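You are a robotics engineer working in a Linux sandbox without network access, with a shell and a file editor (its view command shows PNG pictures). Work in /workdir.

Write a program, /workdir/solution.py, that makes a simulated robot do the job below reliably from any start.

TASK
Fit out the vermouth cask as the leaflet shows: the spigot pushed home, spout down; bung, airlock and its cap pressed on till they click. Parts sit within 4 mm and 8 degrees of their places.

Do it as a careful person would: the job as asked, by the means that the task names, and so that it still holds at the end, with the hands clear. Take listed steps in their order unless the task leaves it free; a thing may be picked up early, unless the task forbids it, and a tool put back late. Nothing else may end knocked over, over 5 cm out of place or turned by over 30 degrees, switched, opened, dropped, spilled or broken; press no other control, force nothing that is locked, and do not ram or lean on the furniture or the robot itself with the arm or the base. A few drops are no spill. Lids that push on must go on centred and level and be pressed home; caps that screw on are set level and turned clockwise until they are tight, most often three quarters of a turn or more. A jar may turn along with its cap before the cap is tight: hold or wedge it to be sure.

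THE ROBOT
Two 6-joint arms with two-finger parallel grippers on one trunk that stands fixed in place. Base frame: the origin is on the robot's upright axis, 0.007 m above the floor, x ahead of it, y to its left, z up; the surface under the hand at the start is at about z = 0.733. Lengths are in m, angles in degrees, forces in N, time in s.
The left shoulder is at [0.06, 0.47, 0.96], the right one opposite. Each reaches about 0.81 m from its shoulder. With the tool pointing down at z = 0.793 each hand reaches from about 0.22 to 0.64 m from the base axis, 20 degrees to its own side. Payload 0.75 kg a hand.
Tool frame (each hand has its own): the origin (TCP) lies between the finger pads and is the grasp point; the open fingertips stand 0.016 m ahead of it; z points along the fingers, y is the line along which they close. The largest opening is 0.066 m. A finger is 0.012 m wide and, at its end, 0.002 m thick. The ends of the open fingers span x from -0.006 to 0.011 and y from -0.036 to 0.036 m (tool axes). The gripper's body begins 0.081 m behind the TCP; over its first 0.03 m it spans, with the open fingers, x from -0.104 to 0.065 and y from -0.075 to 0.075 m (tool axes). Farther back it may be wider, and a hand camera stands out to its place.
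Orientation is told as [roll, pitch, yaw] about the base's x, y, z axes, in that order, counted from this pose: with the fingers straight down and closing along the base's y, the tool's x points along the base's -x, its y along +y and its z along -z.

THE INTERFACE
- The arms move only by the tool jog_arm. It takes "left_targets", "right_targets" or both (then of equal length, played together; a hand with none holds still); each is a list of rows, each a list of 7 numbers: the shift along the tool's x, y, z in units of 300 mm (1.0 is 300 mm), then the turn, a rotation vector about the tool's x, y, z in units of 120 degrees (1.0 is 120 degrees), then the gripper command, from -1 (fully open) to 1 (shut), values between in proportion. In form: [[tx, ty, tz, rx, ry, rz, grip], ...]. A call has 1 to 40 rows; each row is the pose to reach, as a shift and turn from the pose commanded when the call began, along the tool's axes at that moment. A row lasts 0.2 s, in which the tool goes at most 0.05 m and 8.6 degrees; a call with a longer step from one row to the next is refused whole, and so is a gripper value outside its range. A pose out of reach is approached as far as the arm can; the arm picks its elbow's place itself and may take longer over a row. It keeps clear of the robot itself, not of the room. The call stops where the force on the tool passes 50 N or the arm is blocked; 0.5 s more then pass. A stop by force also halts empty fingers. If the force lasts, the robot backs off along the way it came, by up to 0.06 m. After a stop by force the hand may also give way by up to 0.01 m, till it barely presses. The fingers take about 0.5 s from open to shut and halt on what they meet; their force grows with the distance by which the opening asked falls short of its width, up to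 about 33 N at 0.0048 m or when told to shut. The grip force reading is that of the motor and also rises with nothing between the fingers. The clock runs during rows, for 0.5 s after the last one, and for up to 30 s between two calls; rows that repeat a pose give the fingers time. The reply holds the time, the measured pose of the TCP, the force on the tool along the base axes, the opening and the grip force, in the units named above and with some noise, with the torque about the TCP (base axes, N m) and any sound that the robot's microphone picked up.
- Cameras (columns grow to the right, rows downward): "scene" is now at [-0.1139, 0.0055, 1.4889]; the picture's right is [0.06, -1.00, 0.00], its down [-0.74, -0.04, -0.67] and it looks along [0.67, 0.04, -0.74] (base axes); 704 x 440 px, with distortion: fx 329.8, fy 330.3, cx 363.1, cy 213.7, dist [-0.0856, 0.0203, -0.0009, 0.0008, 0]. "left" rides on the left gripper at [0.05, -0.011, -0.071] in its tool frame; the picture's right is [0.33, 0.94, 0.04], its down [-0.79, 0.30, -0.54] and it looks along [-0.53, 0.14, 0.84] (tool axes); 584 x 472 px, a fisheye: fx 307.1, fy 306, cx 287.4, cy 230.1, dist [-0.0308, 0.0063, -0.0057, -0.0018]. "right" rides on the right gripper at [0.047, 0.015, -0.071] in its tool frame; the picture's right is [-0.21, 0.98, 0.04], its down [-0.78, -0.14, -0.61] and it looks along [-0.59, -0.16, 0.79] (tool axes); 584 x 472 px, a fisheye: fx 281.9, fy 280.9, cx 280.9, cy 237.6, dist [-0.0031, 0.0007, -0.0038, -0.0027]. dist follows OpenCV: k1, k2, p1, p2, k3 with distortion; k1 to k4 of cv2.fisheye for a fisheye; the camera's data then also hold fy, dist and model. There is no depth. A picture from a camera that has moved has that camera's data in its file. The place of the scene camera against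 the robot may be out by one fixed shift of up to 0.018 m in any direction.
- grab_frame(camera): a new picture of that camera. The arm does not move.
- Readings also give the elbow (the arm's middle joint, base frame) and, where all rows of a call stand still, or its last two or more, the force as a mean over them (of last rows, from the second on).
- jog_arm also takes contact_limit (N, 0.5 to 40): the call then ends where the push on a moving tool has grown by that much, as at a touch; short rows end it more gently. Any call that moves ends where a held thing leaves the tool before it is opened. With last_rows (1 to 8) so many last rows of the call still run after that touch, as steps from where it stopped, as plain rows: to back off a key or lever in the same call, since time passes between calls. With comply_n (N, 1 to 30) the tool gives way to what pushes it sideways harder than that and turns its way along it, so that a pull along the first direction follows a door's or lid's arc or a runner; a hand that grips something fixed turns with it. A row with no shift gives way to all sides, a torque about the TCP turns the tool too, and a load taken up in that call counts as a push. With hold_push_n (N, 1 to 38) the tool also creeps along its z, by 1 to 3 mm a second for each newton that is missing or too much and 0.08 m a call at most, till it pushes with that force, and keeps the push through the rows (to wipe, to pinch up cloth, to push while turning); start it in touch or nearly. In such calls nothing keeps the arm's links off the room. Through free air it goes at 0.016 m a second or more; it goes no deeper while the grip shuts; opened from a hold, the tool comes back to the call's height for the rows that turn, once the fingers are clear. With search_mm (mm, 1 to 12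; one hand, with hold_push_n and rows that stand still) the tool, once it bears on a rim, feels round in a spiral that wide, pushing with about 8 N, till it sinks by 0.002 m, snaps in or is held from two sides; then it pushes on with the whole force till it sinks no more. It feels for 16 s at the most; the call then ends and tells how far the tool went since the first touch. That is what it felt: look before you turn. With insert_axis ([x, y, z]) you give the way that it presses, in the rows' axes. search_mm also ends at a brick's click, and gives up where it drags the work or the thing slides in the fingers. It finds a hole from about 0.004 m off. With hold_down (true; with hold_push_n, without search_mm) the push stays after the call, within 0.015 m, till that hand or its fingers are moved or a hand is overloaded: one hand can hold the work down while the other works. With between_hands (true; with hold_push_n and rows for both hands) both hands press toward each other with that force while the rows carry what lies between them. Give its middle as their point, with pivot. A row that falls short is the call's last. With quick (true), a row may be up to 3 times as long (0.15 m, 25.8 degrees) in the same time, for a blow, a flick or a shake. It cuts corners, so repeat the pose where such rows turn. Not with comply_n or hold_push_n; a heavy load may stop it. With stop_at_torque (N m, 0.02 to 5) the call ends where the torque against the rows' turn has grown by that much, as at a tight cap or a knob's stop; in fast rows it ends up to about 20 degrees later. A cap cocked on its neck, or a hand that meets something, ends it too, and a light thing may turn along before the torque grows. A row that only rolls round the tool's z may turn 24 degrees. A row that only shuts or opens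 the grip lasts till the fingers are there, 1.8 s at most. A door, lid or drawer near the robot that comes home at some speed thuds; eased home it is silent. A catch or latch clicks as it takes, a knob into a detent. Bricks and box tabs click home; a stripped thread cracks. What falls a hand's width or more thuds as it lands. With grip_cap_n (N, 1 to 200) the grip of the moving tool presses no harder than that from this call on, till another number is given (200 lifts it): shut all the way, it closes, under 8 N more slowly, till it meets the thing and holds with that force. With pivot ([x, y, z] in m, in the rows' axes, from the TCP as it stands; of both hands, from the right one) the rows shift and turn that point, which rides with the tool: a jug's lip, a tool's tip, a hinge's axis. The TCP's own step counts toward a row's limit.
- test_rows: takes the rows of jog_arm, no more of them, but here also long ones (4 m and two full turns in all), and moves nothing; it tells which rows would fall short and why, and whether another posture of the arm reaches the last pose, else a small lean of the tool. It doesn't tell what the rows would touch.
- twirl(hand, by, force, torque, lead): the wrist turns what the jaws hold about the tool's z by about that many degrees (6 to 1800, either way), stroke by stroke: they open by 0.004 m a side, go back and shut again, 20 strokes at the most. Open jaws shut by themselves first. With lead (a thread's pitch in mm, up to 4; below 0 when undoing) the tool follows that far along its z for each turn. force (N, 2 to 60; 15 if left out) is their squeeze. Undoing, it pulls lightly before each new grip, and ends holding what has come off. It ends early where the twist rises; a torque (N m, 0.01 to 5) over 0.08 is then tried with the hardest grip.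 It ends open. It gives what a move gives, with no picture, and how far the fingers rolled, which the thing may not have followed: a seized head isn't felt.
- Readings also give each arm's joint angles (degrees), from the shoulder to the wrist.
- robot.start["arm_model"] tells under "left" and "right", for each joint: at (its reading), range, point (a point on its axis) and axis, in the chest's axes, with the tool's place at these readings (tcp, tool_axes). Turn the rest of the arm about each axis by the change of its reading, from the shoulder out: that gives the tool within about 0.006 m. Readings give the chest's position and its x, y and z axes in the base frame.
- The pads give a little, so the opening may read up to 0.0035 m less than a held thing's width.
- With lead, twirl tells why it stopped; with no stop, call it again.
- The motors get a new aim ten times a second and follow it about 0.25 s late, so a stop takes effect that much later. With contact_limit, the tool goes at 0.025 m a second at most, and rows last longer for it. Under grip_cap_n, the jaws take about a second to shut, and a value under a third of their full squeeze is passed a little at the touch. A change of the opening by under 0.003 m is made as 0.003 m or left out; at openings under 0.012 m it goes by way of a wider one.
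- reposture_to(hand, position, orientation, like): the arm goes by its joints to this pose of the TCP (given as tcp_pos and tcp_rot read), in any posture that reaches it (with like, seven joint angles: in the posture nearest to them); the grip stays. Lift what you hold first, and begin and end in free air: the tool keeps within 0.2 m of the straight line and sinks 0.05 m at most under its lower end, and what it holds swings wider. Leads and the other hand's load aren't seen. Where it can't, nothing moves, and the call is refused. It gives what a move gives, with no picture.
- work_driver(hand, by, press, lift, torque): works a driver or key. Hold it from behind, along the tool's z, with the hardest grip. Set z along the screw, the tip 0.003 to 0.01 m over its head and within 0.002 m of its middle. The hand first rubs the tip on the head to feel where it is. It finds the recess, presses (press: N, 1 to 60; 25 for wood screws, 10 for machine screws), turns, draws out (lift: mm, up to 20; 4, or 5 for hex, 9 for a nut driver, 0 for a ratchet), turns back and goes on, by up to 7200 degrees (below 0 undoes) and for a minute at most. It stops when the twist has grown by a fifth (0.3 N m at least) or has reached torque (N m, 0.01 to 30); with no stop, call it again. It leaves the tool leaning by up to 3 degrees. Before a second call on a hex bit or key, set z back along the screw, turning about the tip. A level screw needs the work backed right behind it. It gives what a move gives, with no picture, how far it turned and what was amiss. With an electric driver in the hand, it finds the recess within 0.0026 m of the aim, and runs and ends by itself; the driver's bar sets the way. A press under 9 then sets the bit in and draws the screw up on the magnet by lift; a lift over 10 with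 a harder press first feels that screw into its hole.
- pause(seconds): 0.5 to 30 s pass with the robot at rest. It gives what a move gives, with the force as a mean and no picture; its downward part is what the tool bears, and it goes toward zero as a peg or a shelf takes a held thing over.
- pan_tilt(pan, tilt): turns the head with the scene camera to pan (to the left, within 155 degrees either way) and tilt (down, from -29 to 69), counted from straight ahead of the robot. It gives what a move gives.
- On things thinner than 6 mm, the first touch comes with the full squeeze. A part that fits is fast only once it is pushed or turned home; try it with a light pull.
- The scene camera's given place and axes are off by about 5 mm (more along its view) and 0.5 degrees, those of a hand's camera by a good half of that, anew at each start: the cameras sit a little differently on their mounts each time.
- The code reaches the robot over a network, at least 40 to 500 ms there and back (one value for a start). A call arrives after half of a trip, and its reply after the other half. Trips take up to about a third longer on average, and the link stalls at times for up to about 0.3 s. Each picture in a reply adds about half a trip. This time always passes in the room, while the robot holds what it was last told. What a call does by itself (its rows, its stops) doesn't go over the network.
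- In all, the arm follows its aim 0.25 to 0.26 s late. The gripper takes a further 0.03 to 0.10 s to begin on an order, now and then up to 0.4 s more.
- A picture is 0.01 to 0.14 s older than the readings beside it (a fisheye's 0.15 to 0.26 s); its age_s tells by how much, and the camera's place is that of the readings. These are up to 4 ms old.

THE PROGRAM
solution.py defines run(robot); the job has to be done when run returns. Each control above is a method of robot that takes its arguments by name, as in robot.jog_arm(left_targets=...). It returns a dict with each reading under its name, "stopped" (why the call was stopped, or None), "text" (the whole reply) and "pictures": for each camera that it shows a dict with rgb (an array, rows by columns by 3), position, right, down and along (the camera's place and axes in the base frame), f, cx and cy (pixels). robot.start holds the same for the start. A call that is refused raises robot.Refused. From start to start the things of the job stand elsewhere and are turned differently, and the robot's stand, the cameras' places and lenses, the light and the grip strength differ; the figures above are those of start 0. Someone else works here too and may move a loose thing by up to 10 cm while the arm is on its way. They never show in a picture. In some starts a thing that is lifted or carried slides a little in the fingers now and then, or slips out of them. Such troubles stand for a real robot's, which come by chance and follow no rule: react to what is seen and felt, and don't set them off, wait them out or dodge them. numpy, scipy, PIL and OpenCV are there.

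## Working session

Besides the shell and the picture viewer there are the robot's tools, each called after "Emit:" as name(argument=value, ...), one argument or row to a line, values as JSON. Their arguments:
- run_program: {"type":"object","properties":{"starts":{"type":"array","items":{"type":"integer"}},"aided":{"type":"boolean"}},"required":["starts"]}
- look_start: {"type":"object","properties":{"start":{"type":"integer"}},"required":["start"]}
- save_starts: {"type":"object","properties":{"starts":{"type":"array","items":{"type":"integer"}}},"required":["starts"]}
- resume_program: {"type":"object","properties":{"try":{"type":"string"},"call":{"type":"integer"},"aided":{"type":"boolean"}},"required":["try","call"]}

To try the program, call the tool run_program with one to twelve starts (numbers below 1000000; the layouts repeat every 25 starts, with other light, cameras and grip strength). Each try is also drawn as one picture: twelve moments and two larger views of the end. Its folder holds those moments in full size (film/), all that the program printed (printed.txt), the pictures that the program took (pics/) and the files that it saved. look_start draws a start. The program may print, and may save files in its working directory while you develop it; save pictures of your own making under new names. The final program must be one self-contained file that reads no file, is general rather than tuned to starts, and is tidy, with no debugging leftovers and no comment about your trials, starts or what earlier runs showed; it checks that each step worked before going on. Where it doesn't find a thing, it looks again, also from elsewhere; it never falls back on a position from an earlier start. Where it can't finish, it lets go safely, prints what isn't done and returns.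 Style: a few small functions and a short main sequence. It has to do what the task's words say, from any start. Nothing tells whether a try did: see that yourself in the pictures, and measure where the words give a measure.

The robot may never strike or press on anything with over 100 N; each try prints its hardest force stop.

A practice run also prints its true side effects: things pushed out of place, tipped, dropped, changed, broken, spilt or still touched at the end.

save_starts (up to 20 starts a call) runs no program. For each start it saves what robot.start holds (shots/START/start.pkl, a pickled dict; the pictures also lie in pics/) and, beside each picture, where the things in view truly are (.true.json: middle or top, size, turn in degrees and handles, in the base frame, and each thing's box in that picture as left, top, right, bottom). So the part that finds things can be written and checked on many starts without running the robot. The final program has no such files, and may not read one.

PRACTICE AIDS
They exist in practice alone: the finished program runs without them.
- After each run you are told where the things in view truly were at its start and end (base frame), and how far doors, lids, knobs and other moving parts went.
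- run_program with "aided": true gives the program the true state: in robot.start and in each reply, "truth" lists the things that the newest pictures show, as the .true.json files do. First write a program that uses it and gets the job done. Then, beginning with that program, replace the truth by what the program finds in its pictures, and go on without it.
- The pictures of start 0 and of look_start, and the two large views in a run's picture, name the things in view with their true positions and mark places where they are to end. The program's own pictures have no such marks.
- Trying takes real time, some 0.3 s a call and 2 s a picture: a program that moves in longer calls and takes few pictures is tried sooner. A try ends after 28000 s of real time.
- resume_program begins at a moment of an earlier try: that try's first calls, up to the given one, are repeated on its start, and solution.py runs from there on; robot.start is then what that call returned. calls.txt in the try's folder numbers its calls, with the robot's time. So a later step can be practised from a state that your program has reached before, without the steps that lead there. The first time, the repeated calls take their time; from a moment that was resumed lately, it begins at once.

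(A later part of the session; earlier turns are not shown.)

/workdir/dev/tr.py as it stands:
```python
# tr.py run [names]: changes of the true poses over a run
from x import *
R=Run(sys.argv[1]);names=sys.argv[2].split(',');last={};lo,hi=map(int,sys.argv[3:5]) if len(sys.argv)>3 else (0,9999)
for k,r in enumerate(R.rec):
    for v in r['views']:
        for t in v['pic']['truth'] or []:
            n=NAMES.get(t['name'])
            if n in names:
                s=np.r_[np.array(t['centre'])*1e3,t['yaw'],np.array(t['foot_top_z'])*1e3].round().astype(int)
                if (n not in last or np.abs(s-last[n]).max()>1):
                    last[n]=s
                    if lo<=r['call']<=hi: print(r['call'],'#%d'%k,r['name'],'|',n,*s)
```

```bash
cd /workdir/dev; cp -r ../src /tmp/src_067; awk '/INSERT.*bung/{f=1} f{print; n++} n>112{exit}' ../runs/067_start949/log.txt | grep -v "settle\|survey" | sed 's/  */ /g; s/the force on the tool passed its limit//; s/(the readings.*one//' | cut -c1-150
```

```text
[177 426s] INSERT#34 bung right cost 4.5 tilt 30 h 21 w 32.1 at [456. 42. 919.] q [52. 42. 47. -2. 61. 5.]
[181 434s] cask [0.78] [-0.1 0.2 -0.1 -0. -0.1 0.2]
[181 434s] watch#35 bung hand [0.6, 0.62] [-1.7 0.2 -0.1 0.7 -0.3 -0.5] misfit [-1. 0.8 25.2 0.7 0.3 0.3]
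[183 437s] cask [0.79] [-0.2 0. 0.1 -0. -0. 0. ]
[183 437s] watch#36 bung hand [0.6, 0.61] [-0.4 0.2 -0.1 -0.2 -0.1 0.1] misfit [ 0.6 -0.6 16.2 -0.3 -0.1 -0. ]
[189 448s] push 8 F [2.1 3.2 6.5] [ 0.9 0.8 1.4 0.3 -0.2 0. ] w 30.5
[190 448s] cask [0.77] [-0. 0.3 -0.1 0. 0. -0. ]
[190 448s] watch#37 bung hand [0.66, 0.67] [ 0.7 0.3 -0.7 0. 0.6 -0.4] misfit [ 1.7 2. 1.8 0.9 -0.3 0.4]
[192 452s] push 6 F [ 6. 8.2 10. ] [ 0.9 0.6 1.7 -0. 0.1 0.1] w 30.5
[193 454s] push 12 F [ 2.6 3.6 12.2] [ 1. 0.6 1.7 -0. 0.1 0.1] w 30.5
[194 456s] push 18 F [-1.3 -2.7 14.3] [1.4 1. 1.4 0.2 0.2 0.1] w 30.5
[195 457s] push 24 F [ 4. 5. 22.3] [ 2. 2.4 -2.2 0.6 -0. 0.2] w 30.5
[196 458s] push 30 F [-0.2 0.3 24.7] [ 2.2 2.4 -2.1 0.7 0. 0.3] w 30.5
[197 460s] push 36 F [12.3 15.1 36.3] [ 2.2 2.3 -2.3 0.7 0.1 0.3] w 30.5
[198 461s] TEXT jog_arm ['stopped in row 2 (right hand):  at 50 N ']
[199 462s] SETBACK stopped in row 2 (right hand):  at 50 N  ['push_home', 'press', 'push', 'play'] [33.8, 30.2]
[203 468s] cask [0.8] [ 0.2 -0.4 0. 0. -0. 0.1]
[203 468s] watch#38 bung seat [0.74, 0.75, 0.72] [-2.5 -3.2 1.5 -0.5 -0.6 -0. ] misfit [-0.9 -0.6 -0.2 0.2 -0.5 0.3]
[203 468s] VISIT#39 bung left cost 2.2 tilt 30 h 21 w 32.1 at [457. 42. 918.] q [-52. 28. 77. 16. 49. 147.]
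[212 495s] cask [0.83] [-0.7 -0.6 0. -0. -0. -0. ]
[212 495s] watch#40 bung seat [0.62, 0.65, 0.6] [ 0.6 0.9 0.2 -0.3 0.4 0.2] misfit [-0.3 0.3 0. -0.1 -0.1 -0.5]
[218 506s] push 6 F [ 9.3 -12.4 11.1] w 16.7
[219 508s] push 12 F [-2.1 4.5 7.3] w 16.7
[220 509s] push 18 F [ 3.5 -3.1 14.9] w 16.7
[221 511s] push 24 F [ 3.5 -3. 20.2] w 16.7
[222 512s] push 30 F [ 5.3 -6.1 26.9] w 16.7
[223 514s] TEXT jog_arm ['heard: snap']
[223 514s] push 36 F [ 13.6 -16. 35.2] w 16.7
[224 515s] push 0 F [-5.6 7.5 -3.8] w 16.7
[228 522s] cask [0.84] [ 0.2 0.6 -0. -0. 0. -0.1]
[228 522s] watch#41 bung seat [0.64, 0.65, 0.67] [ 0.2 -0.2 -0. 0. 0. 0.2] misfit [-0. 0.1 -0. -0. -0.1 -0.3]
[228 522s] VISIT#42 airlock right cost 2.8 tilt 31 h 49 w 35.9 at [ 308. -315. 762.] q [ 53. 26. 112. -20. 68. 136.]
[237 551s] cask [0.0] [-0. 0. 0. -0. -0. 0.]
[237 551s] watch#43 airlock table [0.57, 0.56] [-0.1 -0. 0.2 0.3 0.7 -0. ]
[240 557s] width 34.6
[241 559s] INSERT#44 airlock right cost 2.8 tilt 60 h 49 w 35.9 at [455. 42. 928.] q [ 42. 30. 76. 61. 36. 106.]
[245 567s] cask [0.84] [-0.2 0.1 0.1 0. 0. 0. ]
[245 567s] watch#45 airlock hand [0.56, 0.57] [ 0.1 -0.9 0. -0.2 0.5 -0.3] misfit [-1.3 0. 30.6 -0.4 0.5 0. ]
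[247 570s] cask [0.83] [ 0.2 -0.2 -0. 0. 0. 0. ]
[247 570s] watch#46 airlock hand [0.59, 0.6] [-0.6 0.1 0.5 -0.4 0.5 -0.2] misfit [-0.8 -0.5 21.1 -0.3 0.4 -0.3]
[251 577s] cask [0.8] [-0.1 0.3 0. -0. -0. -0. ]
[251 577s] watch#47 airlock hand [0.58, 0.58] [ 0.2 -0. 0.1 0.1 -0.2 0.1] misfit [ 0.3 -0.8 8.9 -0. -0.3 0.1]
[253 581s] push 6 F [8.7 6.8 6.9] [ 0.1 -0.9 1.1 -0.3 -0.1 0. ] w 34.6
[254 583s] push 12 F [ 5. 5. 10.6] [ 0.1 -0.7 0.9 -0.2 -0.1 -0.1] w 34.6
[255 584s] push 18 F [13.8 11.4 18.6] [ 0.5 -0.1 -0.2 -0.1 0.2 0.2] w 34.3
[256 586s] push 24 F [ 9.5 8. 18. ] [ 2. 4.7 -14.3 1.3 -0.5 0.3] w 34.0
[257 588s] push 0 F [-6.2 -5.7 -4.4] [ 1.2 4.7 -11.6 0.9 -0.7 0.2] w 34.0
[261 594s] cask [0.82] [-0.1 -0.3 0. -0. -0. 0.2]
[261 594s] watch#48 airlock seat [0.34, 0.38, 0.41] [-1.1 -2.8 11.7 -0.8 0.7 0.2] misfit [-0. 1.6 0. 0.1 -0. 0.4]
[261 594s] VISIT#49 airlock left cost 1.2 tilt 30 h 42 w 35.9 at [455. 40. 928.] q [ -42. 28. 72. -18. 55. -144.]
[269 619s] cask [0.82] [ 0.1 -0.2 -0.2 0. -0. -0.1]
[269 619s] watch#50 airlock seat [0.8, 0.75, 0.56] [-0. -0.6 2. 1.3 0.3 0.3] misfit [-0. 1. 2. 1.4 0.3 -0.4]
[275 630s] push 6 F [ 4.5 -3.4 4.2] w 22.7
[276 631s] push 12 F [ 1.5 -0.7 8.5] w 22.7
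[277 633s] push 18 F [ 8. -8. 19.5] w 22.7
[278 634s] push 24 F [ 15.6 -12.4 28.9] w 22.4
[279 636s] TEXT jog_arm ['heard: snap']
[279 636s] push 30 F [ 16.3 -14.3 33. ] w 21.6
[280 638s] push 0 F [-4.7 4.9 -3.3] w 22.7
[284 650s] SETBACK the left arm fell short ['press', 'let_go', 'line', 'follow'] [26.5, 51.8]
[344 792s] cask [0.76] [-0.1 0.1 -0.1 0. 0.1 0. ]
[344 792s] STOCK#52 cask [401. 60. 837.] z1.00; cup [303. 79. 768.] z1.00; spigot [336. 72. 811.] z-0.02; handle [302. 77. 833.] z1.00; bung [444. 52.
[344 792s] VISIT#53 airlock left cost 1.0 tilt 30 h 42 w 35.9 at [444. 52. 928.] q [ -43. 25. 77. -17. 53. -144.]
[351 840s] cask [0.83] [-0.1 -0.5 -0.1 0. -0.1 0. ]
[351 840s] watch#54 airlock seat [0.8, 0.79, 0.72] [-0.8 -0. 0.7 0.5 0.9 -0.3] misfit [-1. -0. 0.8 0.5 1. -0. ]
[354 846s] width 34.0
[355 846s] watch#55 airlock hand [0.74, 0.74] [ 0.2 -0. -0. -0. -0.1 -0. ] misfit [-1. 0. 0.9 0.4 0.9 -0. ]
[357 851s] push 6 F [-0.2 -0.2 3.5] [-0.7 -0.2 0.9 0.1 0.4 -0.2] w 34.0
[358 852s] push 12 F [10.8 -9.2 15.2] [-0.7 -0.2 0.8 0.1 0.4 -0.2] w 34.0
[359 854s] push 18 F [ 8.4 -6.8 18.1] [-0.6 -0.2 0.8 0.1 0.3 -0. ] w 34.0
[360 855s] push 24 F [ 13. -11.6 26.7] [-0.5 -0.3 0.7 0.2 0.2 0.1] w 34.0
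[361 857s] push 30 F [ 14.3 -11.5 29.1] [-0. -1.6 -0.8 -0.1 0.1 0.1] w 34.0
[362 858s] push 36 F [11.1 -9.8 30.1] [ 0.8 -5. -8.2 -1. -0.3 -0.2] w 34.3
[363 860s] push 0 F [ -9.7 8.7 -10. ] [ 1.9 -5.8 -7.9 -1.2 -0.5 -0.3] w 34.0
[367 866s] cask [0.82] [-1. 0.7 -0. -0. 0. -0. ]
[367 866s] watch#56 airlock seat [0.46, 0.56, 0.73] [-1.1 4.7 8.7 1.9 0.5 0.7] misfit [-0. 0.2 0.7 0.7 0. 0.4]
[367 866s] VISIT#57 airlock left cost 1.0 tilt 31 h 42 w 35.9 at [442. 52. 928.] q [ -43. 24. 77. -17. 53. -144.]
[371 874s] cask [0.83] [ 0.3 0.1 -0.1 0. 0. -0. ]
[371 874s] watch#58 airlock seat [0.79, 0.82, 0.71] [-0.2 0.1 -0.2 0. 0.5 -0.9] misfit [-0.3 0.3 0.5 0.7 0.5 -0.4]
[376 883s] push 6 F [10. -9.4 9.8] w 22.7
[377 885s] push 12 F [ 3.8 -3.7 10.5] w 22.7
[378 886s] push 18 F [ 3.5 -4.3 15.7] w 22.7
[379 888s] push 24 F [ 17.2 -15.4 28.4] w 22.7
[380 889s] push 30 F [ 13.5 -12.9 30.7] w 22.7
[381 891s] TEXT jog_arm ['stopped in row 3 (left hand):  at 50 N ']
[382 892s] SETBACK stopped in row 3 (left hand):  at 50 N  ['press_on_top', 'press', 'push', 'play'] [23.0, 65.9]
[386 910s] SETBACK the left arm fell short ['press', 'let_go', 'line', 'follow'] [26.5, 65.9]
[445 1048s] cask [0.76] [-0.2 -0.1 -0. -0.1 0.1 -0. ]
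[445 1048s] STOCK#60 cask [389. 77. 837.] z1.00; cup [291. 95. 768.] z1.00; spigot [323. 88. 811.] z-0.02; handle [290. 93. 834.] z1.00; bung [432. 69
[445 1048s] VISIT#61 airlock left cost 1.0 tilt 20 h 42 w 35.9 at [432. 69. 928.] q [ -44. 26. 72. -10. 65. -151.]
[452 1094s] cask [0.81] [-0.1 0.1 -0.1 0.1 -0.1 0.1]
[452 1094s] watch#62 airlock seat [0.76, 0.76, 0.56] [ 0.9 -0.4 1.6 -0.4 -0.8 -0.4] misfit [ 0.7 -0.1 1.7 -0.2 -0.7 -0.4]
[455 1100s] width 34.0
[456 1100s] watch#63 airlock hand [0.72, 0.72] [-0.8 0.6 1. -1.5 -1.3 -0.9] misfit [ 2.8 -0.9 0.6 -1. -2.6 -0. ]
[458 1104s] push 6 F [ 0.7 -0.7 4.1] [ 1.3 -0.1 0.4 0.1 -0.4 0.2] w 34.0
[459 1106s] push 12 F [ 1. -1.8 8.6] [ 1.3 -0.1 0.4 0.1 -0.4 0.2] w 34.0
[460 1107s] push 18 F [-4. 3.7 9.5] [ 1.4 -0.3 0.5 0. -0.4 0.2] w 34.0
[461 1109s] push 24 F [ 7.3 -6.7 22.4] [ 1.3 -0.3 0.5 0.1 -0.3 0.2] w 34.0
[462 1110s] push 30 F [ 9.9 -10. 27.9] [ 1.4 -0.8 -0.1 -0.2 -0.2 0.1] w 34.0
[463 1112s] push 36 F [ 6.5 -5.8 26.7] [ 2.6 -4.4 -9.7 -1.2 -1. 0.1] w 34.3
[464 1114s] push 0 F [-9.2 8.4 -8. ] [ 2.7 -4.1 -9.9 -1.1 -1.1 0.1] w 34.3
[468 1119s] cask [0.81] [ 0.1 0. -0. 0. 0. 0. ]
[468 1119s] watch#64 airlock seat [0.43, 0.43, 0.66] [-0.3 3.2 10.5 0.5 -0.8 0. ] misfit [ 2.1 -0.8 0.6 -0.6 -1.9 0.1]
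```

```bash
cd /workdir/dev; python tr.py 067_949 cask,bung,airlock 200 620 | cut -c1-70; cat sv.py
```

```text
203 #38 bung | bung 452 48 933 -116 921 946
245 #45 airlock | airlock 453 47 991 -110 959 1022
247 #46 airlock | airlock 452 48 982 -110 950 1013
251 #47 airlock | airlock 451 48 970 -109 938 1001
261 #48 airlock | airlock 451 48 962 -116 931 993
344 #51 None | cask 397 66 838 -100 745 930
344 #51 None | bung 440 58 932 -116 920 945
344 #51 None | airlock 440 58 961 -116 930 992
445 #59 None | cask 385 82 838 -100 745 930
445 #59 None | bung 428 75 932 -115 920 945
445 #59 None | airlock 428 75 961 -117 930 992
488 #67 airlock | cask 379 91 838 -99 745 930
488 #67 airlock | bung 422 84 932 -114 920 945
488 #67 airlock | airlock 422 84 961 -115 930 992
528 #74 airlock | cask 372 91 838 -99 745 930
528 #74 airlock | bung 415 84 932 -114 920 945
528 #74 airlock | airlock 415 84 961 -115 930 992
573 #81 airlock | cask 369 94 838 -99 745 930
573 #81 airlock | bung 412 87 932 -114 920 945
573 #81 airlock | airlock 412 87 961 -116 930 992
591 #85 airlock | airlock 412 87 961 -118 930 992
# sv.py run k : montage of the survey's views
from x import *
S,V,r=Run(sys.argv[1]).at(int(sys.argv[2]))
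ims=[cv2.resize(v.picture['rgb'][...,::-1],None,fx=.55,fy=.55,interpolation=cv2.INTER_AREA) for v in V]
cv2.imwrite(sys.argv[3] if len(sys.argv)>3 else 'v.jpg',np.vstack([np.hstack(ims[i:i+4]) for i in range(0,16,4)]))
```

```bash
cd /workdir; ls; ls src dev; wc -l src/*; cat src/80_skills.py
```

```text
dev
pics
runs
shots
solution.py
src
start0
dev:
__pycache__
a1.py
a2.py
a3.py
a4.py
a5.py
a6.py
a7.py
a8.py
a825.py
air.py
b1.py
b2.py
b3.py
b4.py
b5.py
b6.py
b7.py
b8.py
b9.py
ba.py
badcup.py
bs.py
build.sh
c1.py
c1004.py
c2.py
c3.py
c4.py
c5.py
c6.py
c7.py
c8.py
cases.pkl
chk.py
chk2.py
closeup_run.py
col.pkl
cupd.py
cupe.py
cupf.py
cupv.py
d1.py
dep.py
dep2.py
dep3.py
dep9.py
dims.py
e.py
e047.txt
e050.txt
ed.py
edges.pkl
exp.py
exp2.py
exp_brace.py
exp_lift.py
f1.py
f10.py
f11.py
f12.py
f13.py
f2.py
f3.py
f4.py
f5.py
f6.py
f7.py
f8.py
f9.py
fb.py
fc.py
fc2.py
fc3.py
g.sh
gap.py
h.py
h14.py
ins.py
k1.py
l.sh
lag.npy
lagfit.py
layouts.pkl
layouts.py
lf.py
lib.py
m0.jpg
m1.jpg
m2.jpg
m3.jpg
mkresume.sh
mock.py
mont.py
ns.py
p.py
pl.py
plot.py
pr.py
q1.py
q2.py
q3.py
q4.py
q5.py
q6.py
q7.py
q8.py
rb.py
rb2.py
resume813.py
sc.py
sp.sh
st.py
stage1.pkl
stage2.pkl
stage3.pkl
stage3_old.pkl
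stress.py
stress2.py
sv.py
t.py
tab.py
tail.py
tight.py
tr.py
truths.pkl
truths.py
v.jpg
v2.jpg
w.py
weak.py
why.py
x.py

src:
10_geometry.py
20_shapes.py
25_parts.py
30_arm.py
40_vision.py
45_calibration.py
50_finding.py
60_planning.py
70_scene.py
80_skills.py
   83 src/10_geometry.py
  136 src/20_shapes.py
   42 src/25_parts.py
  205 src/30_arm.py
  131 src/40_vision.py
  110 src/45_calibration.py
  200 src/50_finding.py
  220 src/60_planning.py
  184 src/70_scene.py
  253 src/80_skills.py
 1564 total
# ----------------------------------------------------------------------------- handling

def inspect(scene, arm, thing):
    """Look at a part at the cask, and at what it sits on unless that is fast."""
    view = arm.look()
    scene.update(scene.things['cask'], scene.spot_cask([view]))
    if thing.name == 'handle':
        scene.watch(view, scene.things['spigot'])
    scene.watch(view, thing)


def visit(scene, thing, stop):
    """Bring the open hand up to a part, and look at it from there."""
    stop.arm.set_grip(stop.width + PLAY)
    scene.travel(stop.arm, stop.backed_off)
    if scene.in_seat(thing):
        return inspect(scene, stop.arm, thing)
    view = stop.arm.look()
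    scene.spot_cask([view], least=.2)
    scene.watch(view, thing)


def take(scene, thing, stop):
    arm, tool = stop.arm, thing.pose @ stop.tool
    scene.fitted.discard(thing)
    arm.line(tool @ pose(-25 * Z))
    arm.settle(tool)
    if norm((arm.tool - tool)[:3, 3]) < 5:
        arm.set_grip(0)
    if not stop.width / 2 < arm.width < stop.width + 4:
        let_go(arm)
        raise Setback(f'the {arm.side} hand missed the {thing.name}')
    arm.load, arm.grasp, arm.heard_click = thing, inv(arm.tool) @ thing.pose, False


def let_go(arm):
    arm.load = None
    arm.set_grip(arm.width + 4.5)
    arm.set_grip(arm.width + PLAY - 3)
    arm.line(arm.tool @ pose(-BACK_OFF * Z), 8)


def hold_at(arm, place):
    """The tool pose that brings the arm's load to a place."""
    return nearest_alike(place, arm.load) @ inv(arm.grasp)


def set_down(scene, thing, stop):
    arm = stop.arm
    scene.travel(arm, stop.lifted)
    with suppress(Setback):
        scene.watch(arm.look(), thing)
    arm.settle(hold_at(arm, pose(5 * Z) @ stop.place))
    arm.line(hold_at(arm, pose(-1 * Z) @ stop.place), 2)
    let_go(arm)
    scene.watch(arm.look(), thing)


def insert(scene, thing, stop):
    """Line a held part up with its seat by sight, ease it in and take it home.

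    Later tries aim beside the seat, farthest along the line of sight, where a picture tells least."""
    arm, part, roll = stop.arm, PARTS[thing.name], inv(scene.seat(thing)) @ stop.place
    mouth = part.depth * thing.scale
    scene.travel(arm, stop.lifted)
    inspect(scene, arm, thing)
    nearer = unit((inv(scene.seat(thing) @ roll) @ arm.tool @ arm.mount)[:3, 3] * [1, 1, 0])
    for along, across in [(0, 0)] * 3 + [(1.5, 0), (-1.5, 0), (0, 1), (0, -1), (3, 0), (-3, 0)]:
        aim = roll @ pose(along * nearer + across * np.cross(Z, nearer))
        arm.line(hold_at(arm, scene.seat(thing) @ aim @ pose((mouth + 7) * Z)), 5)
        inspect(scene, arm, thing)
        arm.settle(hold_at(arm, scene.seat(thing) @ aim @ pose((mouth + 3) * Z)))
        arm.line(hold_at(arm, scene.seat(thing) @ aim @ pose(max(mouth - 8, 1) * Z)), 2)
        if part.snaps and not scene.in_seat(thing):
            arm.push(-8 * Z, arm.grasp[:3, 3])
        inspect(scene, arm, thing)
        if scene.in_seat(thing):
            return push_home(scene, arm, scene.seat(thing) @ roll)
        if part.host in scene.undone():
            break
    raise Setback(f'the {thing.name} does not go in')


def press(scene, arm, thing, point):
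    """With a point of the tool, bear down on a part until it clicks or the fingers slide; let go and check it."""
    with suppress(Setback):
        for force in range(6, 45, 6):
            if not arm.heard_click and apply(arm.tool_at(arm.goal) - arm.tool, point)[2] < 5:
                arm.push(-force * Z, point)
        arm.push(0 * Z)
    let_go(arm)
    if arm.heard_click:
        scene.snapped.add(thing)
    inspect(scene, arm, thing)
    if thing in scene.snapped:
        thing.pose = scene.seat(thing)


def press_on_top(scene, arm, thing):
    """Press a part on with the fingertips, which does not depend on the strength of the grip."""
    tip = min(FINGER[:4] * [1, 0, 1], key=lambda corner: apply(arm.tool, corner)[2])
    height, spread = PRESSES[thing.name]
    tool = pose(thing.place(height * Z) - apply(arm.tool, tip)) @ arm.tool
    arm.line(pose(14 * Z) @ tool)
    arm.set_grip(spread * thing.scale)
    arm.settle(pose(5 * Z) @ tool)
    arm.heard_click = False
    arm.line(tool, 2)
    press(scene, arm, thing, tip)


def push_home(scene, arm, place):
    """Slide the load to its place, press it on if it is of that kind, let go and check it.

    The spigot shifts easily, so the handle serves to push it home once more."""
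    thing, spigot = arm.load, scene.things['spigot']
    if PARTS[thing.name].snaps:
        arm.line(hold_at(arm, place), 3)
        return press(scene, arm, thing, arm.grasp[:3, 3])
    place = place @ pose((-1.5 if thing is spigot else 1) * Z)
    arm.line(hold_at(arm, place), 3)
    if thing.name == 'handle':
        place = scene.seat(spigot) @ pose((-1.5, 0, -3)) @ inv(spigot.pose) @ place
        arm.line(hold_at(arm, place), 2)
        spigot.pose = scene.seat(spigot)
    arm.settle(hold_at(arm, place), 2)
    let_go(arm)
    inspect(scene, arm, thing)


def carry(scene, thing, start, end, to_seat=False):
    """Take a part to its seat or to a place on the table; if that fails, put it back."""
    arm = start.arm
    try:
        visit(scene, thing, start)
        take(scene, thing, start)
        arm.line(pose(LIFT * Z) @ arm.tool)
        (insert if to_seat else set_down)(scene, thing, end)
    except Setback:
        scene.letdowns.append((thing, start.tool))
        if arm.load and arm.width > start.width / 2 and not scene.in_seat(thing):
            set_down(scene, thing, start)
        raise


def correct(scene, thing, slack=np.inf):
    """Set right a part that is in its seat but not home, or that stands out by more than the slack.

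    The spigot is taken by the handle once that is in."""
    held = scene.riders(thing)[-1] if thing.name == 'spigot' else thing
    leg = plan_shift(scene, held, grasps(scene, held), scene.seat(held), PARTS[held.name].snaps)
    if not leg:
        raise Setback(f'no hand can shift the {held.name}')
    start, end = leg
    aim = inv(scene.seat(held)) @ end.place
    visit(scene, held, start)
    if not scene.is_home(thing) or scene.misfit(thing)[1] > slack:
        scene.corrected.append(thing)
        if thing.name in PRESSES and (scene.misfit(thing) < .9 * LIMITS).all() and scene.corrected.count(thing) % 2:
            return press_on_top(scene, start.arm, thing)
        take(scene, held, start)
        scene.watch(start.arm.look(), held)
        push_home(scene, start.arm, scene.seat(held) @ aim)


def slide_cask(scene, drawn_out):
    """Slide the bare cask to so far in front of its place: pulled by its collar, or pushed on its head."""
    cask, place = scene.things['cask'], scene.imagine([], drawn_out).things['cask'].pose
    way = (inv(cask.pose) @ place)[0, 3]
    family = pushes(cask) if way > 0 else grasps(scene, cask)
    leg = abs(way) > 12 and scene.room_for_cask(drawn_out) and plan_shift(scene, cask, family, place)
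    if not leg:
        return
    start, end = leg
    arm, heading = start.arm, np.sign(way) * place[:3, 0]
    visit(scene, cask, start)
    if way > 0:
        arm.line(cask.pose @ start.tool, 8)
        arm.line(pose(4 * heading) @ cask.pose @ start.tool, 2)
        arm.load, arm.grasp = cask, inv(arm.tool) @ cask.pose
    else:
        take(scene, cask, start)
    arm.line(hold_at(arm, pose(2 * Z) @ end.place), 3)
    for force in range(2, 13, 2):
        if (end.place - cask.pose)[:3, 3] @ heading > 4:
            arm.push(force * heading)
    arm.line(pose(-heading) @ arm.tool)
    let_go(arm)
    if way > 0:  # the fingertips may slide across the head
        cask.pose = place @ pose((inv(place) @ cask.pose)[0, 3] * X)
    scene.update(cask, scene.spot_cask([arm.look()]))


# ----------------------------------------------------------------------------- the job

def fit_parts(scene):
    """Work on the first part that is not home, until all are."""
    for _ in range(30):
        if not scene.undone():
            return
        thing = scene.things[scene.undone()[0]]
        if scene.in_seat(thing):
            correct(scene, thing)
        else:
            carry(scene, thing, *plan_carry(scene, thing))
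        scene.fitted.update(scene.things[name] for name in PARTS if name not in scene.undone())
    raise Setback('the parts do not stay home')


def bring_out(scene):
    """Move parts into the open that the fitted cask would hem in; if need be, draw it forward meanwhile."""
    for count, name in enumerate(PARTS):
        thing, later = scene.things[name], scene.imagine(list(PARTS)[:count])
        cost = ease_of_taking(later, thing, 1)[0]
        if cost > 6:
            costs = {way: ease_of_taking(scene.imagine([], way), thing, 3)[0] + 2 * bool(way) + way / 20
                     for way in range(0, 91, 15) if not way or scene.room_for_cask(way)}
            if min(costs.values()) < cost - 1:
                slide_cask(scene, min(costs, key=costs.get))
                if leg := plan_aside(scene, thing, later):
                    carry(scene, thing, *leg)
    slide_cask(scene, 0)


def assemble(scene):
    if not scene.fitted:
        bring_out(scene)
    fit_parts(scene)
    correct(scene, scene.things['spigot'], slack=1)  # pressing the other parts on can shake it loose
    fit_parts(scene)


def clear_hands(scene):
    for arm in scene.arms:
        with suppress(Setback):
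            holding, arm.load = arm.load and arm.width > 3, None
            if holding:
                let_go(arm)
            scene.hover(arm, PARKED)


def run(robot):
    scene = Scene(robot)
    for attempt in range(12):
        try:
            scene.take_stock(scatter=attempt > 0)
            assemble(scene)
            break
        except (Setback, ValueError) as reason:
            print('Looking again, because', reason)
        finally:
            clear_hands(scene)
    print('Not fitted: ' + ', '.join(scene.undone()) if scene.undone() else 'All parts are fitted.')
```

```bash
cd /workdir; cat src/70_scene.py src/50_finding.py
```

```text
# --------------------------------------------------------------------------- the scene

VIEWPOINTS = np.array([  # for the left hand: place, lean about x and y, and yaw; the right hand mirrors them
    (240, 300, 1060, 0, 15, -20), (220, 60, 1030, 0, 0, 0), (250, 120, 1050, -20, 15, 70), (420, 120, 1080, -10, 0, 50),
    (520, 260, 1080, 0, 0, -75), (500, 420, 1080, 15, -15, -150), (360, 500, 1080, -15, -25, -100),
    (280, 500, 1070, 25, 15, -10)])
PARKED = (260, 420, 1070, 0, 0, 0)
SOUGHT = {'block': (BLOCK, 'wood'), 'rest': (REST, 'dark'),
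          **{name: (PARTS[name].shape, PARTS[name].colour) for name in sorted(PARTS, key='airlock'.__eq__)}}
SEEN, FAINT = .3, {'airlock': .2, 'float': .2}  # the share of its outline that a thing must show
LIMITS = np.array([4.4, 4, 8 * DEG, 7 * DEG])  # sideways, outward, tilt and roll


class Scene:
    """The arms, where everything is, and which parts are fitted."""

    def __init__(self, robot):
        self.arms = [Arm(robot, 'left'), Arm(robot, 'right')]
        self.things, self.fitted, self.snapped, self.corrected, self.letdowns = {}, set(), set(), [], []
        self.table_top, self.cask_place = None, None

    def around(self, thing=None):
        return [PLATFORM] + [other for other in self.things.values() or [UNSEEN] if other is not thing]

    def imagine(self, names, drawn_out=0):
        """The scene as it would be with these parts fitted and the cask slid lengthwise to so far in front of its place."""
        other, cask = copy(self), self.things['cask']
        way = (inv(cask.pose) @ self.cask_place)[0, 3] - drawn_out
        other.things = {**self.things, 'cask': replace(cask, pose=cask.pose @ pose(way * X))}
        for name in names:
            other.things[name] = replace(self.things[name], pose=other.seat(self.things[name]))
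        return other

    def seat(self, thing):
        part = PARTS[thing.name]
        return self.things[part.host].pose @ pose(part.seat[:3, 3] * (thing.scale - 1)) @ part.seat

    def misfit(self, thing):
        """How far a part is from home: sideways, outward, in tilt and in roll."""
        off = twist(inv(nearest_alike(self.seat(thing), thing)) @ thing.pose)
        return np.array([norm(off[:2]), off[2], norm(off[3:5]), abs(off[5])])

    def in_seat(self, thing):
        part = PARTS.get(thing.name)
        return part and (np.abs(self.misfit(thing)) < [6, part.depth * thing.scale - 2, 25 * DEG, np.inf]).all()

    def is_home(self, thing):
        """Half of the limits is aimed for; a part gets more of them once it is fitted, or as it is corrected."""
        share = min(.9, .5 + .06 * self.corrected.count(thing) + .15 * (thing in self.fitted))
        limits = LIMITS if thing.name == 'cup' else LIMITS * [2, 1, 1, 1]  # the others are centred by their seats
        return thing in self.snapped if PARTS[thing.name].snaps else (np.abs(self.misfit(thing)) < share * limits).all()

    def undone(self):
        return [name for name in PARTS if name not in self.things or not self.is_home(self.things[name])]

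    def free_spots(self, thing):
        """Roomy places all over the table, well away from its edges."""
        spots = PLAN[::5, ::5].reshape(-1, 3) + self.things['table'].pose[:3, 3]
        spots = spots[overhang(spots, self.table_top) < -thing.shape.radius - 50]
        room = np.min([other.distance(spots + height * Z, 100) for other in self.around(thing) if other.name != 'table'
                       for height in (5, 50)], axis=0)
        while room.max() > thing.shape.radius + 10:
            yield spots[room.argmax()]
            room[norm(spots - spots[room.argmax()], axis=1) < 70] = 0

    def room_for_cask(self, drawn_out):
        cask = self.imagine([], drawn_out).things['cask']
        others = [thing for thing in self.things.values() if thing.name in SOUGHT and thing not in self.fitted]
        return cask.place(BOARD)[:, 0].min() > 180 and all(cask.distance(other.place(other.shape.inside)).min() > 6 for other in others)

    def hover(self, arm, viewpoint):
        x, y, z, roll, pitch, yaw = viewpoint * np.tile([1, arm.sign], 3)
        tool = pose((x, y, z), (roll * DEG, pitch * DEG, 0)) @ spin(Z, yaw * DEG) @ FINGERS_DOWN
        if norm((tool - arm.tool)[:3, 3]) > 20:
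            for posture in arm.postures(pose(np.outer(range(0, 100, 20), Z)) @ tool)[0]:
                if posture[2] > JOINT_RANGE[0, 2] and clearance(arm, posture[None], OPEN, self.around())[0] > 15:
                    return self.move(arm, posture)

    def move(self, arm, posture):
        arm.reset_aim()
        arm.follow(route(arm, posture, self.around(arm.load)))

    def travel(self, arm, posture):
        self.hover(self.arms[arm is self.arms[0]], PARKED)
        self.move(arm, posture)

    def survey(self, scatter):
        """Pictures from all over the table; with scatter, from fresh places."""
        views = []
        for arm, other in (self.arms, self.arms[::-1]):
            self.hover(other, PARKED)
            for viewpoint in VIEWPOINTS:
                self.hover(arm, viewpoint + scatter * DICE.uniform(-1, 1, 6) * [15, 30, 0, 5, 5, 15])
                if arm.grip < OPEN:
                    arm.set_grip(OPEN)
                views.append(arm.look())
        return views

    def take_stock(self, scatter=True):
        """Look over the table and find everything that is not fitted yet."""
        views = self.survey(scatter)
        if self.things:
            self.update(self.things['cask'], find_cask(views).pose)
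        else:
            self.get_bearings(views)
        cask = self.things['cask']
        self.update(cask, self.spot_cask(views))
        known = [PLATFORM, cask, self.things['leaflet'], *self.fitted]
        chart = Chart(views, cask.pose[2, 3], known)
        self.table_top = chart.find_table(cask)
        for name, (shape, colour) in SOUGHT.items():
            thing = self.things.get(name) or Thing(name, shape, np.eye(4), cask.scale)
            if thing not in known:
                best = best_views(thing, views, known)
                seated = name in self.things and self.in_seat(thing)
                met, place = self.search_seated(thing, best) if seated else search(thing, best, known, (2, 2, 1, 1, 1, 6))
                if met < 1.6 * SEEN:
                    met, place = unless_clearly((met if seated else 0, place), find(thing, colour, chart, views, known))
                if met > FAINT.get(name, SEEN):
                    self.things[name], thing.pose = thing, place
                    if name in PARTS:
                        thing.pose = best_stance(thing, best_views(thing, views, known), known, cask.pose[2, 3])
                    chart.erase(thing)
                    known.append(thing)
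                elif name in PARTS:
                    raise Setback(f'the {name} was not found')

    def get_bearings(self, views):
        """Calibrate the arms, and find the cask, the table under it and the leaflet."""
        calibrate(self.arms, views, np.geomspace(.08, .006, 10))
        spots = calibrate(self.arms, views, np.geomspace(.01, .003, 6))
        cask = find_cask(views)
        leaflet = find_leaflet(spots, views, cask)
        calibrate(self.arms, views, np.geomspace(.006, .003, 4), [cask, leaflet])
        self.things = {'cask': cask, 'leaflet': leaflet, 'table': Thing('table', TABLE, pose(cask.pose[2, 3] * Z))}
        self.cask_place = cask.pose

    def riders(self, host):
        """The host and the parts that it carries."""
        found = [host]
        for thing in map(self.things.get, PARTS):
            if thing and self.in_seat(thing) and self.things[PARTS[thing.name].host] in found:
                found += [thing] * all(arm.load is not thing for arm in self.arms)
        return found

    def update(self, host, place):
        change = place @ inv(host.pose)
        for thing in self.riders(host):
            thing.pose = change @ thing.pose

    def spot_cask(self, views, least=SEEN):
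        """The pose of the cask in the views; its last one if they show too little of it."""
        cask, table = self.things['cask'], self.things['table'].pose
        level = table @ nudge(twist(inv(table) @ cask.pose) * [1, 1, 0, 0, 0, 1])
        met, place = search(replace(cask, pose=level), views, self.around(), (3, 3, .4, .2, .2, 1), tries=6)
        if met < least and sum(len(scan_edges(cask, view, self.around(), table)[0]) for view in views) > 30:
            raise Setback('the cask is not where it was')
        return place if met > .45 else cask.pose

    def search_seated(self, thing, views):
        """Search for a part in its seat, where it is mostly right home but may have been jolted."""
        sight = views, [other for other in self.around() if other not in self.riders(thing)]
        met, place = unless_clearly(search(thing, *sight, (1, 1, 2, 1.5, 1.5, 15), thing.pose, 12),
                                    search(thing, *sight, (3, 3, 4, 10, 10, 35), thing.pose, 30 * (thing.shape.turns < ROUND) + 2))
        off = twist(inv(self.seat(thing)) @ place)
        sunk = replace(thing, pose=self.seat(thing) @ nudge(off * [.5, .5, 0, 0, 0, 1]))
        return unless_clearly(search(sunk, *sight, (1, 1, .3, .7, .7, 3), sunk.pose, 6), (met * (off[2] > -2), place))

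    def watch(self, view, thing):
        """Bring the pose of a part up to date, in the hand, in its seat or on the table."""
        if thing is view.arm.load:
            met, place = search_held(thing, view, self.around())
        elif self.in_seat(thing):
            met, place = self.search_seated(thing, [view])
        else:
            met, place = search_lying(thing, [view], self.around(), self.things['table'].pose[2, 3], (6, 6, 1, 1.5, 1.5, 8))
        if met < FAINT.get(thing.name, SEEN):
            self.fitted.discard(thing)
            raise Setback(f'the {thing.name} is not where it should be')
        self.update(thing, place)
        if thing is view.arm.load:
            view.arm.grasp = inv(view.arm.tool) @ place


# ----------------------------------------------------------------------- finding things

CELL, LEVELS, CORNER = 3, 19, np.array([130, -580, 0])
PLAN = CORNER + CELL * np.moveaxis(np.mgrid[:222, :414, :1], 0, -1)[:, :, 0]
COLOURS = {  # red less green, green less blue, and red, as shares of the table's grey: means, then spreads
    'table': ((0, 0, 1), (.015, .02, .12)),
    'shade': ((.02, .03, .7), (.025, .035, .2)),
    'wood': ((.16, .23, 1.25), (.07, .1, .22)),
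    'dark': ((.14, .09, .5), (.045, .06, .22)),
    'red': ((.47, .19, 1.05), (.15, .12, .3)),
    'yellow': ((.16, .55, 1.15), (.08, .18, .25)),
    'blue': ((-.26, -.36, .43), (.1, .13, .25)),
    'clear': ((-.09, .01, 1.05), (.035, .045, .18)),
}


def commonest(pixels):
    pixels = DICE.choice(pixels, 500)
    traits = np.log(pixels) @ [[1, 0, .1], [-1, 1, 0], [0, -1, 0]]
    alike = norm(traits[:, None] - traits, axis=2) < .03
    return np.median(pixels[alike[alike.sum(1).argmax()]], axis=0)


def colour_shares(plan):
    """For each pixel of a picture scaled to the table's grey, the likelihood of each colour, and of any but grey."""
    traits = plan @ np.float32([[1, 0, 1], [-1, 1, 0], [0, -1, 0]])
    odds = np.stack([(1 + (((traits - mean) / spread) ** 2).sum(-1) / 8) ** -5.5 / spread.prod()
                     for mean, spread in np.float32(list(COLOURS.values()))], -1)
    return np.dstack([odds, odds[..., 2:].sum(-1)]) / odds.sum(-1, keepdims=True)


class Chart:
    """How well the views agree on each colour, for the cells of the space just above the table."""

    def __init__(self, views, level, screens):
        self.corner = CORNER + level * Z
        sums = np.zeros((LEVELS, *PLAN.shape[:2], len(COLOURS) + 2), np.float32)
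        for view in views:
            coarse = PLAN[1::3, 1::3] + level * Z
            seen = view.sees(coarse.reshape(-1, 3), screens, 2).reshape(coarse.shape[:2]).repeat(3, 0).repeat(3, 1)
            plan = sample(view.picture['rgb'], view.project(PLAN + level * Z)) + np.float32(3)
            core = seen & (np.abs(PLAN - [400, 60, 0]) < [190, 370, 1]).all(-1)
            if core.sum() < 2000:
                continue
            votes = np.log(.06 + colour_shares(plan / commonest(plan[core])))
            votes = np.dstack([votes, np.ones_like(plan[..., 0])]) * seen[..., None]
            row, column, height = (view.eye - self.corner) / CELL
            for index in range(LEVELS):
                towards_eye = cv2.getRotationMatrix2D((column, row), 0, 1 - index / height)
                sums[index] += cv2.warpAffine(votes, towards_eye, PLAN.shape[1::-1])
        self.cells = {colour: np.exp((sums[..., index] - .8) / (sums[..., -1] + .3)).transpose(1, 2, 0)
                      for index, colour in enumerate([*COLOURS, 'any'])}

    def at(self, colour, points):
        index = np.clip(np.rint((points - self.corner) / CELL).astype(int), 0, np.array(self.cells[colour].shape) - 1)
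        return self.cells[colour][tuple(np.moveaxis(index, -1, 0))]

    def find_table(self, cask):
        """The edges of the grey area around the cask; what lies beyond them is faded out."""
        labels = ndimage.label(ndimage.binary_opening(self.cells['table'][..., 0] > .22, iterations=3))[0]
        near = labels[norm((PLAN - cask.middle)[..., :2], axis=-1) < 250]
        edges = ConvexHull(PLAN[np.isin(labels, near[near > 0]), :2]).equations
        for cells in self.cells.values():
            cells *= np.interp(overhang(PLAN, edges), (-20, 40), (1, 0))[..., None]
        return edges

    def erase(self, thing):
        near = norm((PLAN - thing.middle)[..., :2], axis=-1) < 1.1 * thing.shape.radius + 10
        outside = thing.distance(PLAN[near][:, None] + np.outer(self.corner[2] + CELL * np.arange(LEVELS), Z), 5) > 4
        for cells in self.cells.values():
            cells[near] *= outside

    def guesses(self, thing, cells, stance, count):
        """The poses in which the thing, in this stance, best fills a blob in the cells."""
        inside, reach = apply(stance, thing.shape.inside * thing.scale) / CELL, int(thing.shape.radius * thing.scale / CELL) + 4
        flat = cells @ np.histogram(inside[:, 2], np.arange(LEVELS + 1) - .5, density=True)[0].astype(np.float32)
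        turns, fills = spin(Z, np.linspace(0, 2 * np.pi, 2 * reach, endpoint=False)), []
        for turn in turns:
            body = np.histogram2d(*apply(turn, inside).T[:2], np.arange(-reach, reach + 2) - .5)[0]
            ring = ndimage.maximum_filter(body > 0, 7) ^ ndimage.binary_dilation(body)
            fills.append(cv2.filter2D(flat, -1, body / body.sum() - ring / ring.sum()))
        fills, found = np.array(fills), []
        for _ in range(count):
            turn, row, column = np.unravel_index(fills.argmax(), fills.shape)
            near = norm(PLAN - PLAN[row, column], axis=2) < thing.shape.radius
            for way in (turn, turn - reach):
                place = PLAN[near][fills[way, near].argmax()] + self.corner * Z
                found.append(pose(place) @ turns[way] @ stance)
            fills[:, near] = -1
        return found


def stances(thing, slack=.01):
    """Poses that lay a thing over the origin, on each of the faces on which it can rest."""
    alike, found = thing.shape.alike, []
    corners = (thing.shape.corners - thing.shape.inside.mean(0) * [len(alike) == 1, 0, 1]) * thing.scale
    normals, offsets = np.hsplit(ConvexHull(corners).equations, [3])
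    stable = (normals @ (-normals * offsets).T + offsets).max(0) < slack
    for down in normals[stable][np.argsort(-offsets[stable, 0])]:
        if all((apply(alike, -down) @ other[2, :3]).max() < .94 for other in found):
            turn = pose(turn=Rotation.align_vectors([-Z, X], [down, (3, 2, 1)], [1, 1e-6])[0].as_rotvec())
            laid = apply(turn, thing.shape.corners * thing.scale)
            found.append(pose(-laid.min(0) - np.ptp(laid, axis=0) * [.5, .5, 0]) @ turn)
    return found


def best_views(thing, views, screens, count=5):
    """The views that show most of a thing, largest and least washed out."""
    points = thing.place(thing.shape.inside[:20])

    def merit(view):
        darkness = 255 - sample(view.picture['rgb'], view.project(points[None])).min(2).mean()
        return view.sees(points, screens).mean() * min(darkness, 30) / norm(view.eye - thing.middle)

    return sorted(views, key=merit)[-count:]


def best_fit(options, views, screens, freedom):
    """Of some rough guesses at a large thing, the one that can be fitted best."""
    scores = [fit(option, views, screens, freedom, passes=WIDE + ROUGH + FINE) for option in options]
    if max(scores) < .45:
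        raise Setback(f'the {options[0].name} was not found')
    return options[np.argmax(scores)]


def find_leaflet(spots, views, cask):
    """The leaflet is the leaning plane that holds most of the landmarks."""
    level = cask.pose[2, 3]
    spots = spots[(np.abs(spots - [650, 100, level + 150]) < [400, 700, 140]).all(1) & (cask.distance(spots) > 10)]
    turns = pose(level * Z) @ spin(Z, np.arange(-180, 0) * DEG)
    across, back, up = np.moveaxis(apply(inv(turns), spots), -1, 0)
    feet = back - up * np.tan(30 * DEG)
    counts = np.array([np.histogram(row, np.arange(0, 1200, 8))[0] for row in feet])
    turn, foot = np.unravel_index(counts.argmax(), counts.shape)
    middle = np.percentile(across[turn, feet[turn] // 8 == foot], [10, 90]).mean()
    options = [Thing('leaflet', LEAFLET, turns[turn] @ pose((middle + aside, 8 * foot + 6, 0))) for aside in range(-90, 91, 30)]
    return best_fit(options, views, [cask], (50, 50, 0, 0, 0, 2, .1))


def find_cask(views):
    """The cask is found by the brown patch of its board on the table, and then by its outline."""
    board, chart = Thing('board', Shape(BOARD), np.eye(4)), Chart(views, 740, [PLATFORM])
    brown = chart.cells['dark'] + chart.cells['red'] > chart.cells['table'] + chart.cells['shade'] + .05
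    grey = np.cumsum(chart.cells['table'][..., 1:2] > .3, axis=1)
    guesses = chart.guesses(board, brown & (0 < grey) & (grey < grey[:, -1:]), pose(-board.middle * X), 3)
    options = [Thing('cask', CASK, guess @ pose(ahead * X)) for guess, ahead in product(guesses, range(-60, 61, 30))]
    return best_fit(options, views, [PLATFORM], (20, 20, 10, 0, 0, 10, .06))


def free_share(thing, screens):
    """The share of a thing that lies in none of the others."""
    inside = thing.place(thing.shape.inside)
    return np.all([other.distance(inside, 1) > -2 for other in screens if other.name != thing.name], axis=0).mean()


def search_lying(thing, views, screens, level, freedom):
    """Search for a thing on the table, where it mostly lies flat but may lean on something."""
    leaning = search(thing, views, screens, freedom)
    flat = replace(thing, pose=leaning[1])
    ups = np.concatenate([apply(flat.shape.alike, stance[2, :3]) for stance in stances(flat)]) @ flat.pose[:3, :3].T
    flat.pose = pose(flat.middle, np.cross(ups[ups[:, 2].argmax()], Z)) @ pose(-flat.middle) @ flat.pose
    flat.pose[2, 3] += level - flat.place(flat.shape.corners)[:, 2].min()
    met, place = search(flat, views, screens, (3, 3, 1, 0, 0, 3), tries=6)
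    return unless_clearly((met * free_share(flat, screens) ** 3, place), leaning)


def best_stance(thing, views, screens, level):
    """The pose in which a thing was found, unless it fits there better when it lies in some other way."""
    spots = pose(thing.middle * [1, 1, 0] + level * Z) @ spin(Z, AROUND[::2])
    options = [copy(thing)] + [replace(thing, pose=spot @ stance) for spot, stance in product(spots, stances(thing))]
    scores = [fit(option, views, screens, (4, 4, 1, 1, 1, 15), pose(option.middle)) for option in options]
    return options[np.argmax(scores)].pose if max(scores) > max(.45, scores[0] + .05) else thing.pose


def search_held(thing, view, screens):
    """Search for a thing in the hand, where it mostly stays put but may slide, swivel or roll."""
    x, _, z = thing.pose[:3, 2] @ view.tool[:3, :3]
    axes, roll = view.tool @ pose(PINCH, np.arctan2(x, z) * Y), 8 if thing.shape.turns == 1 else 1
    return unless_clearly(search(thing, [view], screens, (1, 1.5, 1.2, 1.2, 1.5, roll ** .5), axes, 8),
                          search(thing, [view], screens, (4, 1.5, 4, 1.5, 8, roll), axes, 30))


def find(thing, colour, chart, views, screens):
    """Search for a thing wherever colour and outline speak most for it."""
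    tilt = 6 * (thing.name in PARTS)
    guesses = [guess for stance, hue in product(stances(thing, 1), (colour, 'any'))
               for guess in chart.guesses(thing, chart.cells[hue], stance, 5)]

    def support(option):
        return free_share(option, screens) * chart.at(colour, option.place(thing.shape.inside)).mean() ** .5

    def likelihood(option):
        met = fit(option, best_views(option, views, screens), screens, (5, 5, 2.5, tilt, tilt, 15), pose(option.middle))
        return met * support(option)

    best = max((replace(thing, pose=guess) for guess in [*guesses, thing.pose]), key=likelihood)
    met, best.pose = search_lying(best, best_views(best, views, screens), screens, chart.corner[2], (3, 3, 2, tilt, tilt, 6))
    return met * min(1, 2.2 * support(best)), best.pose
```

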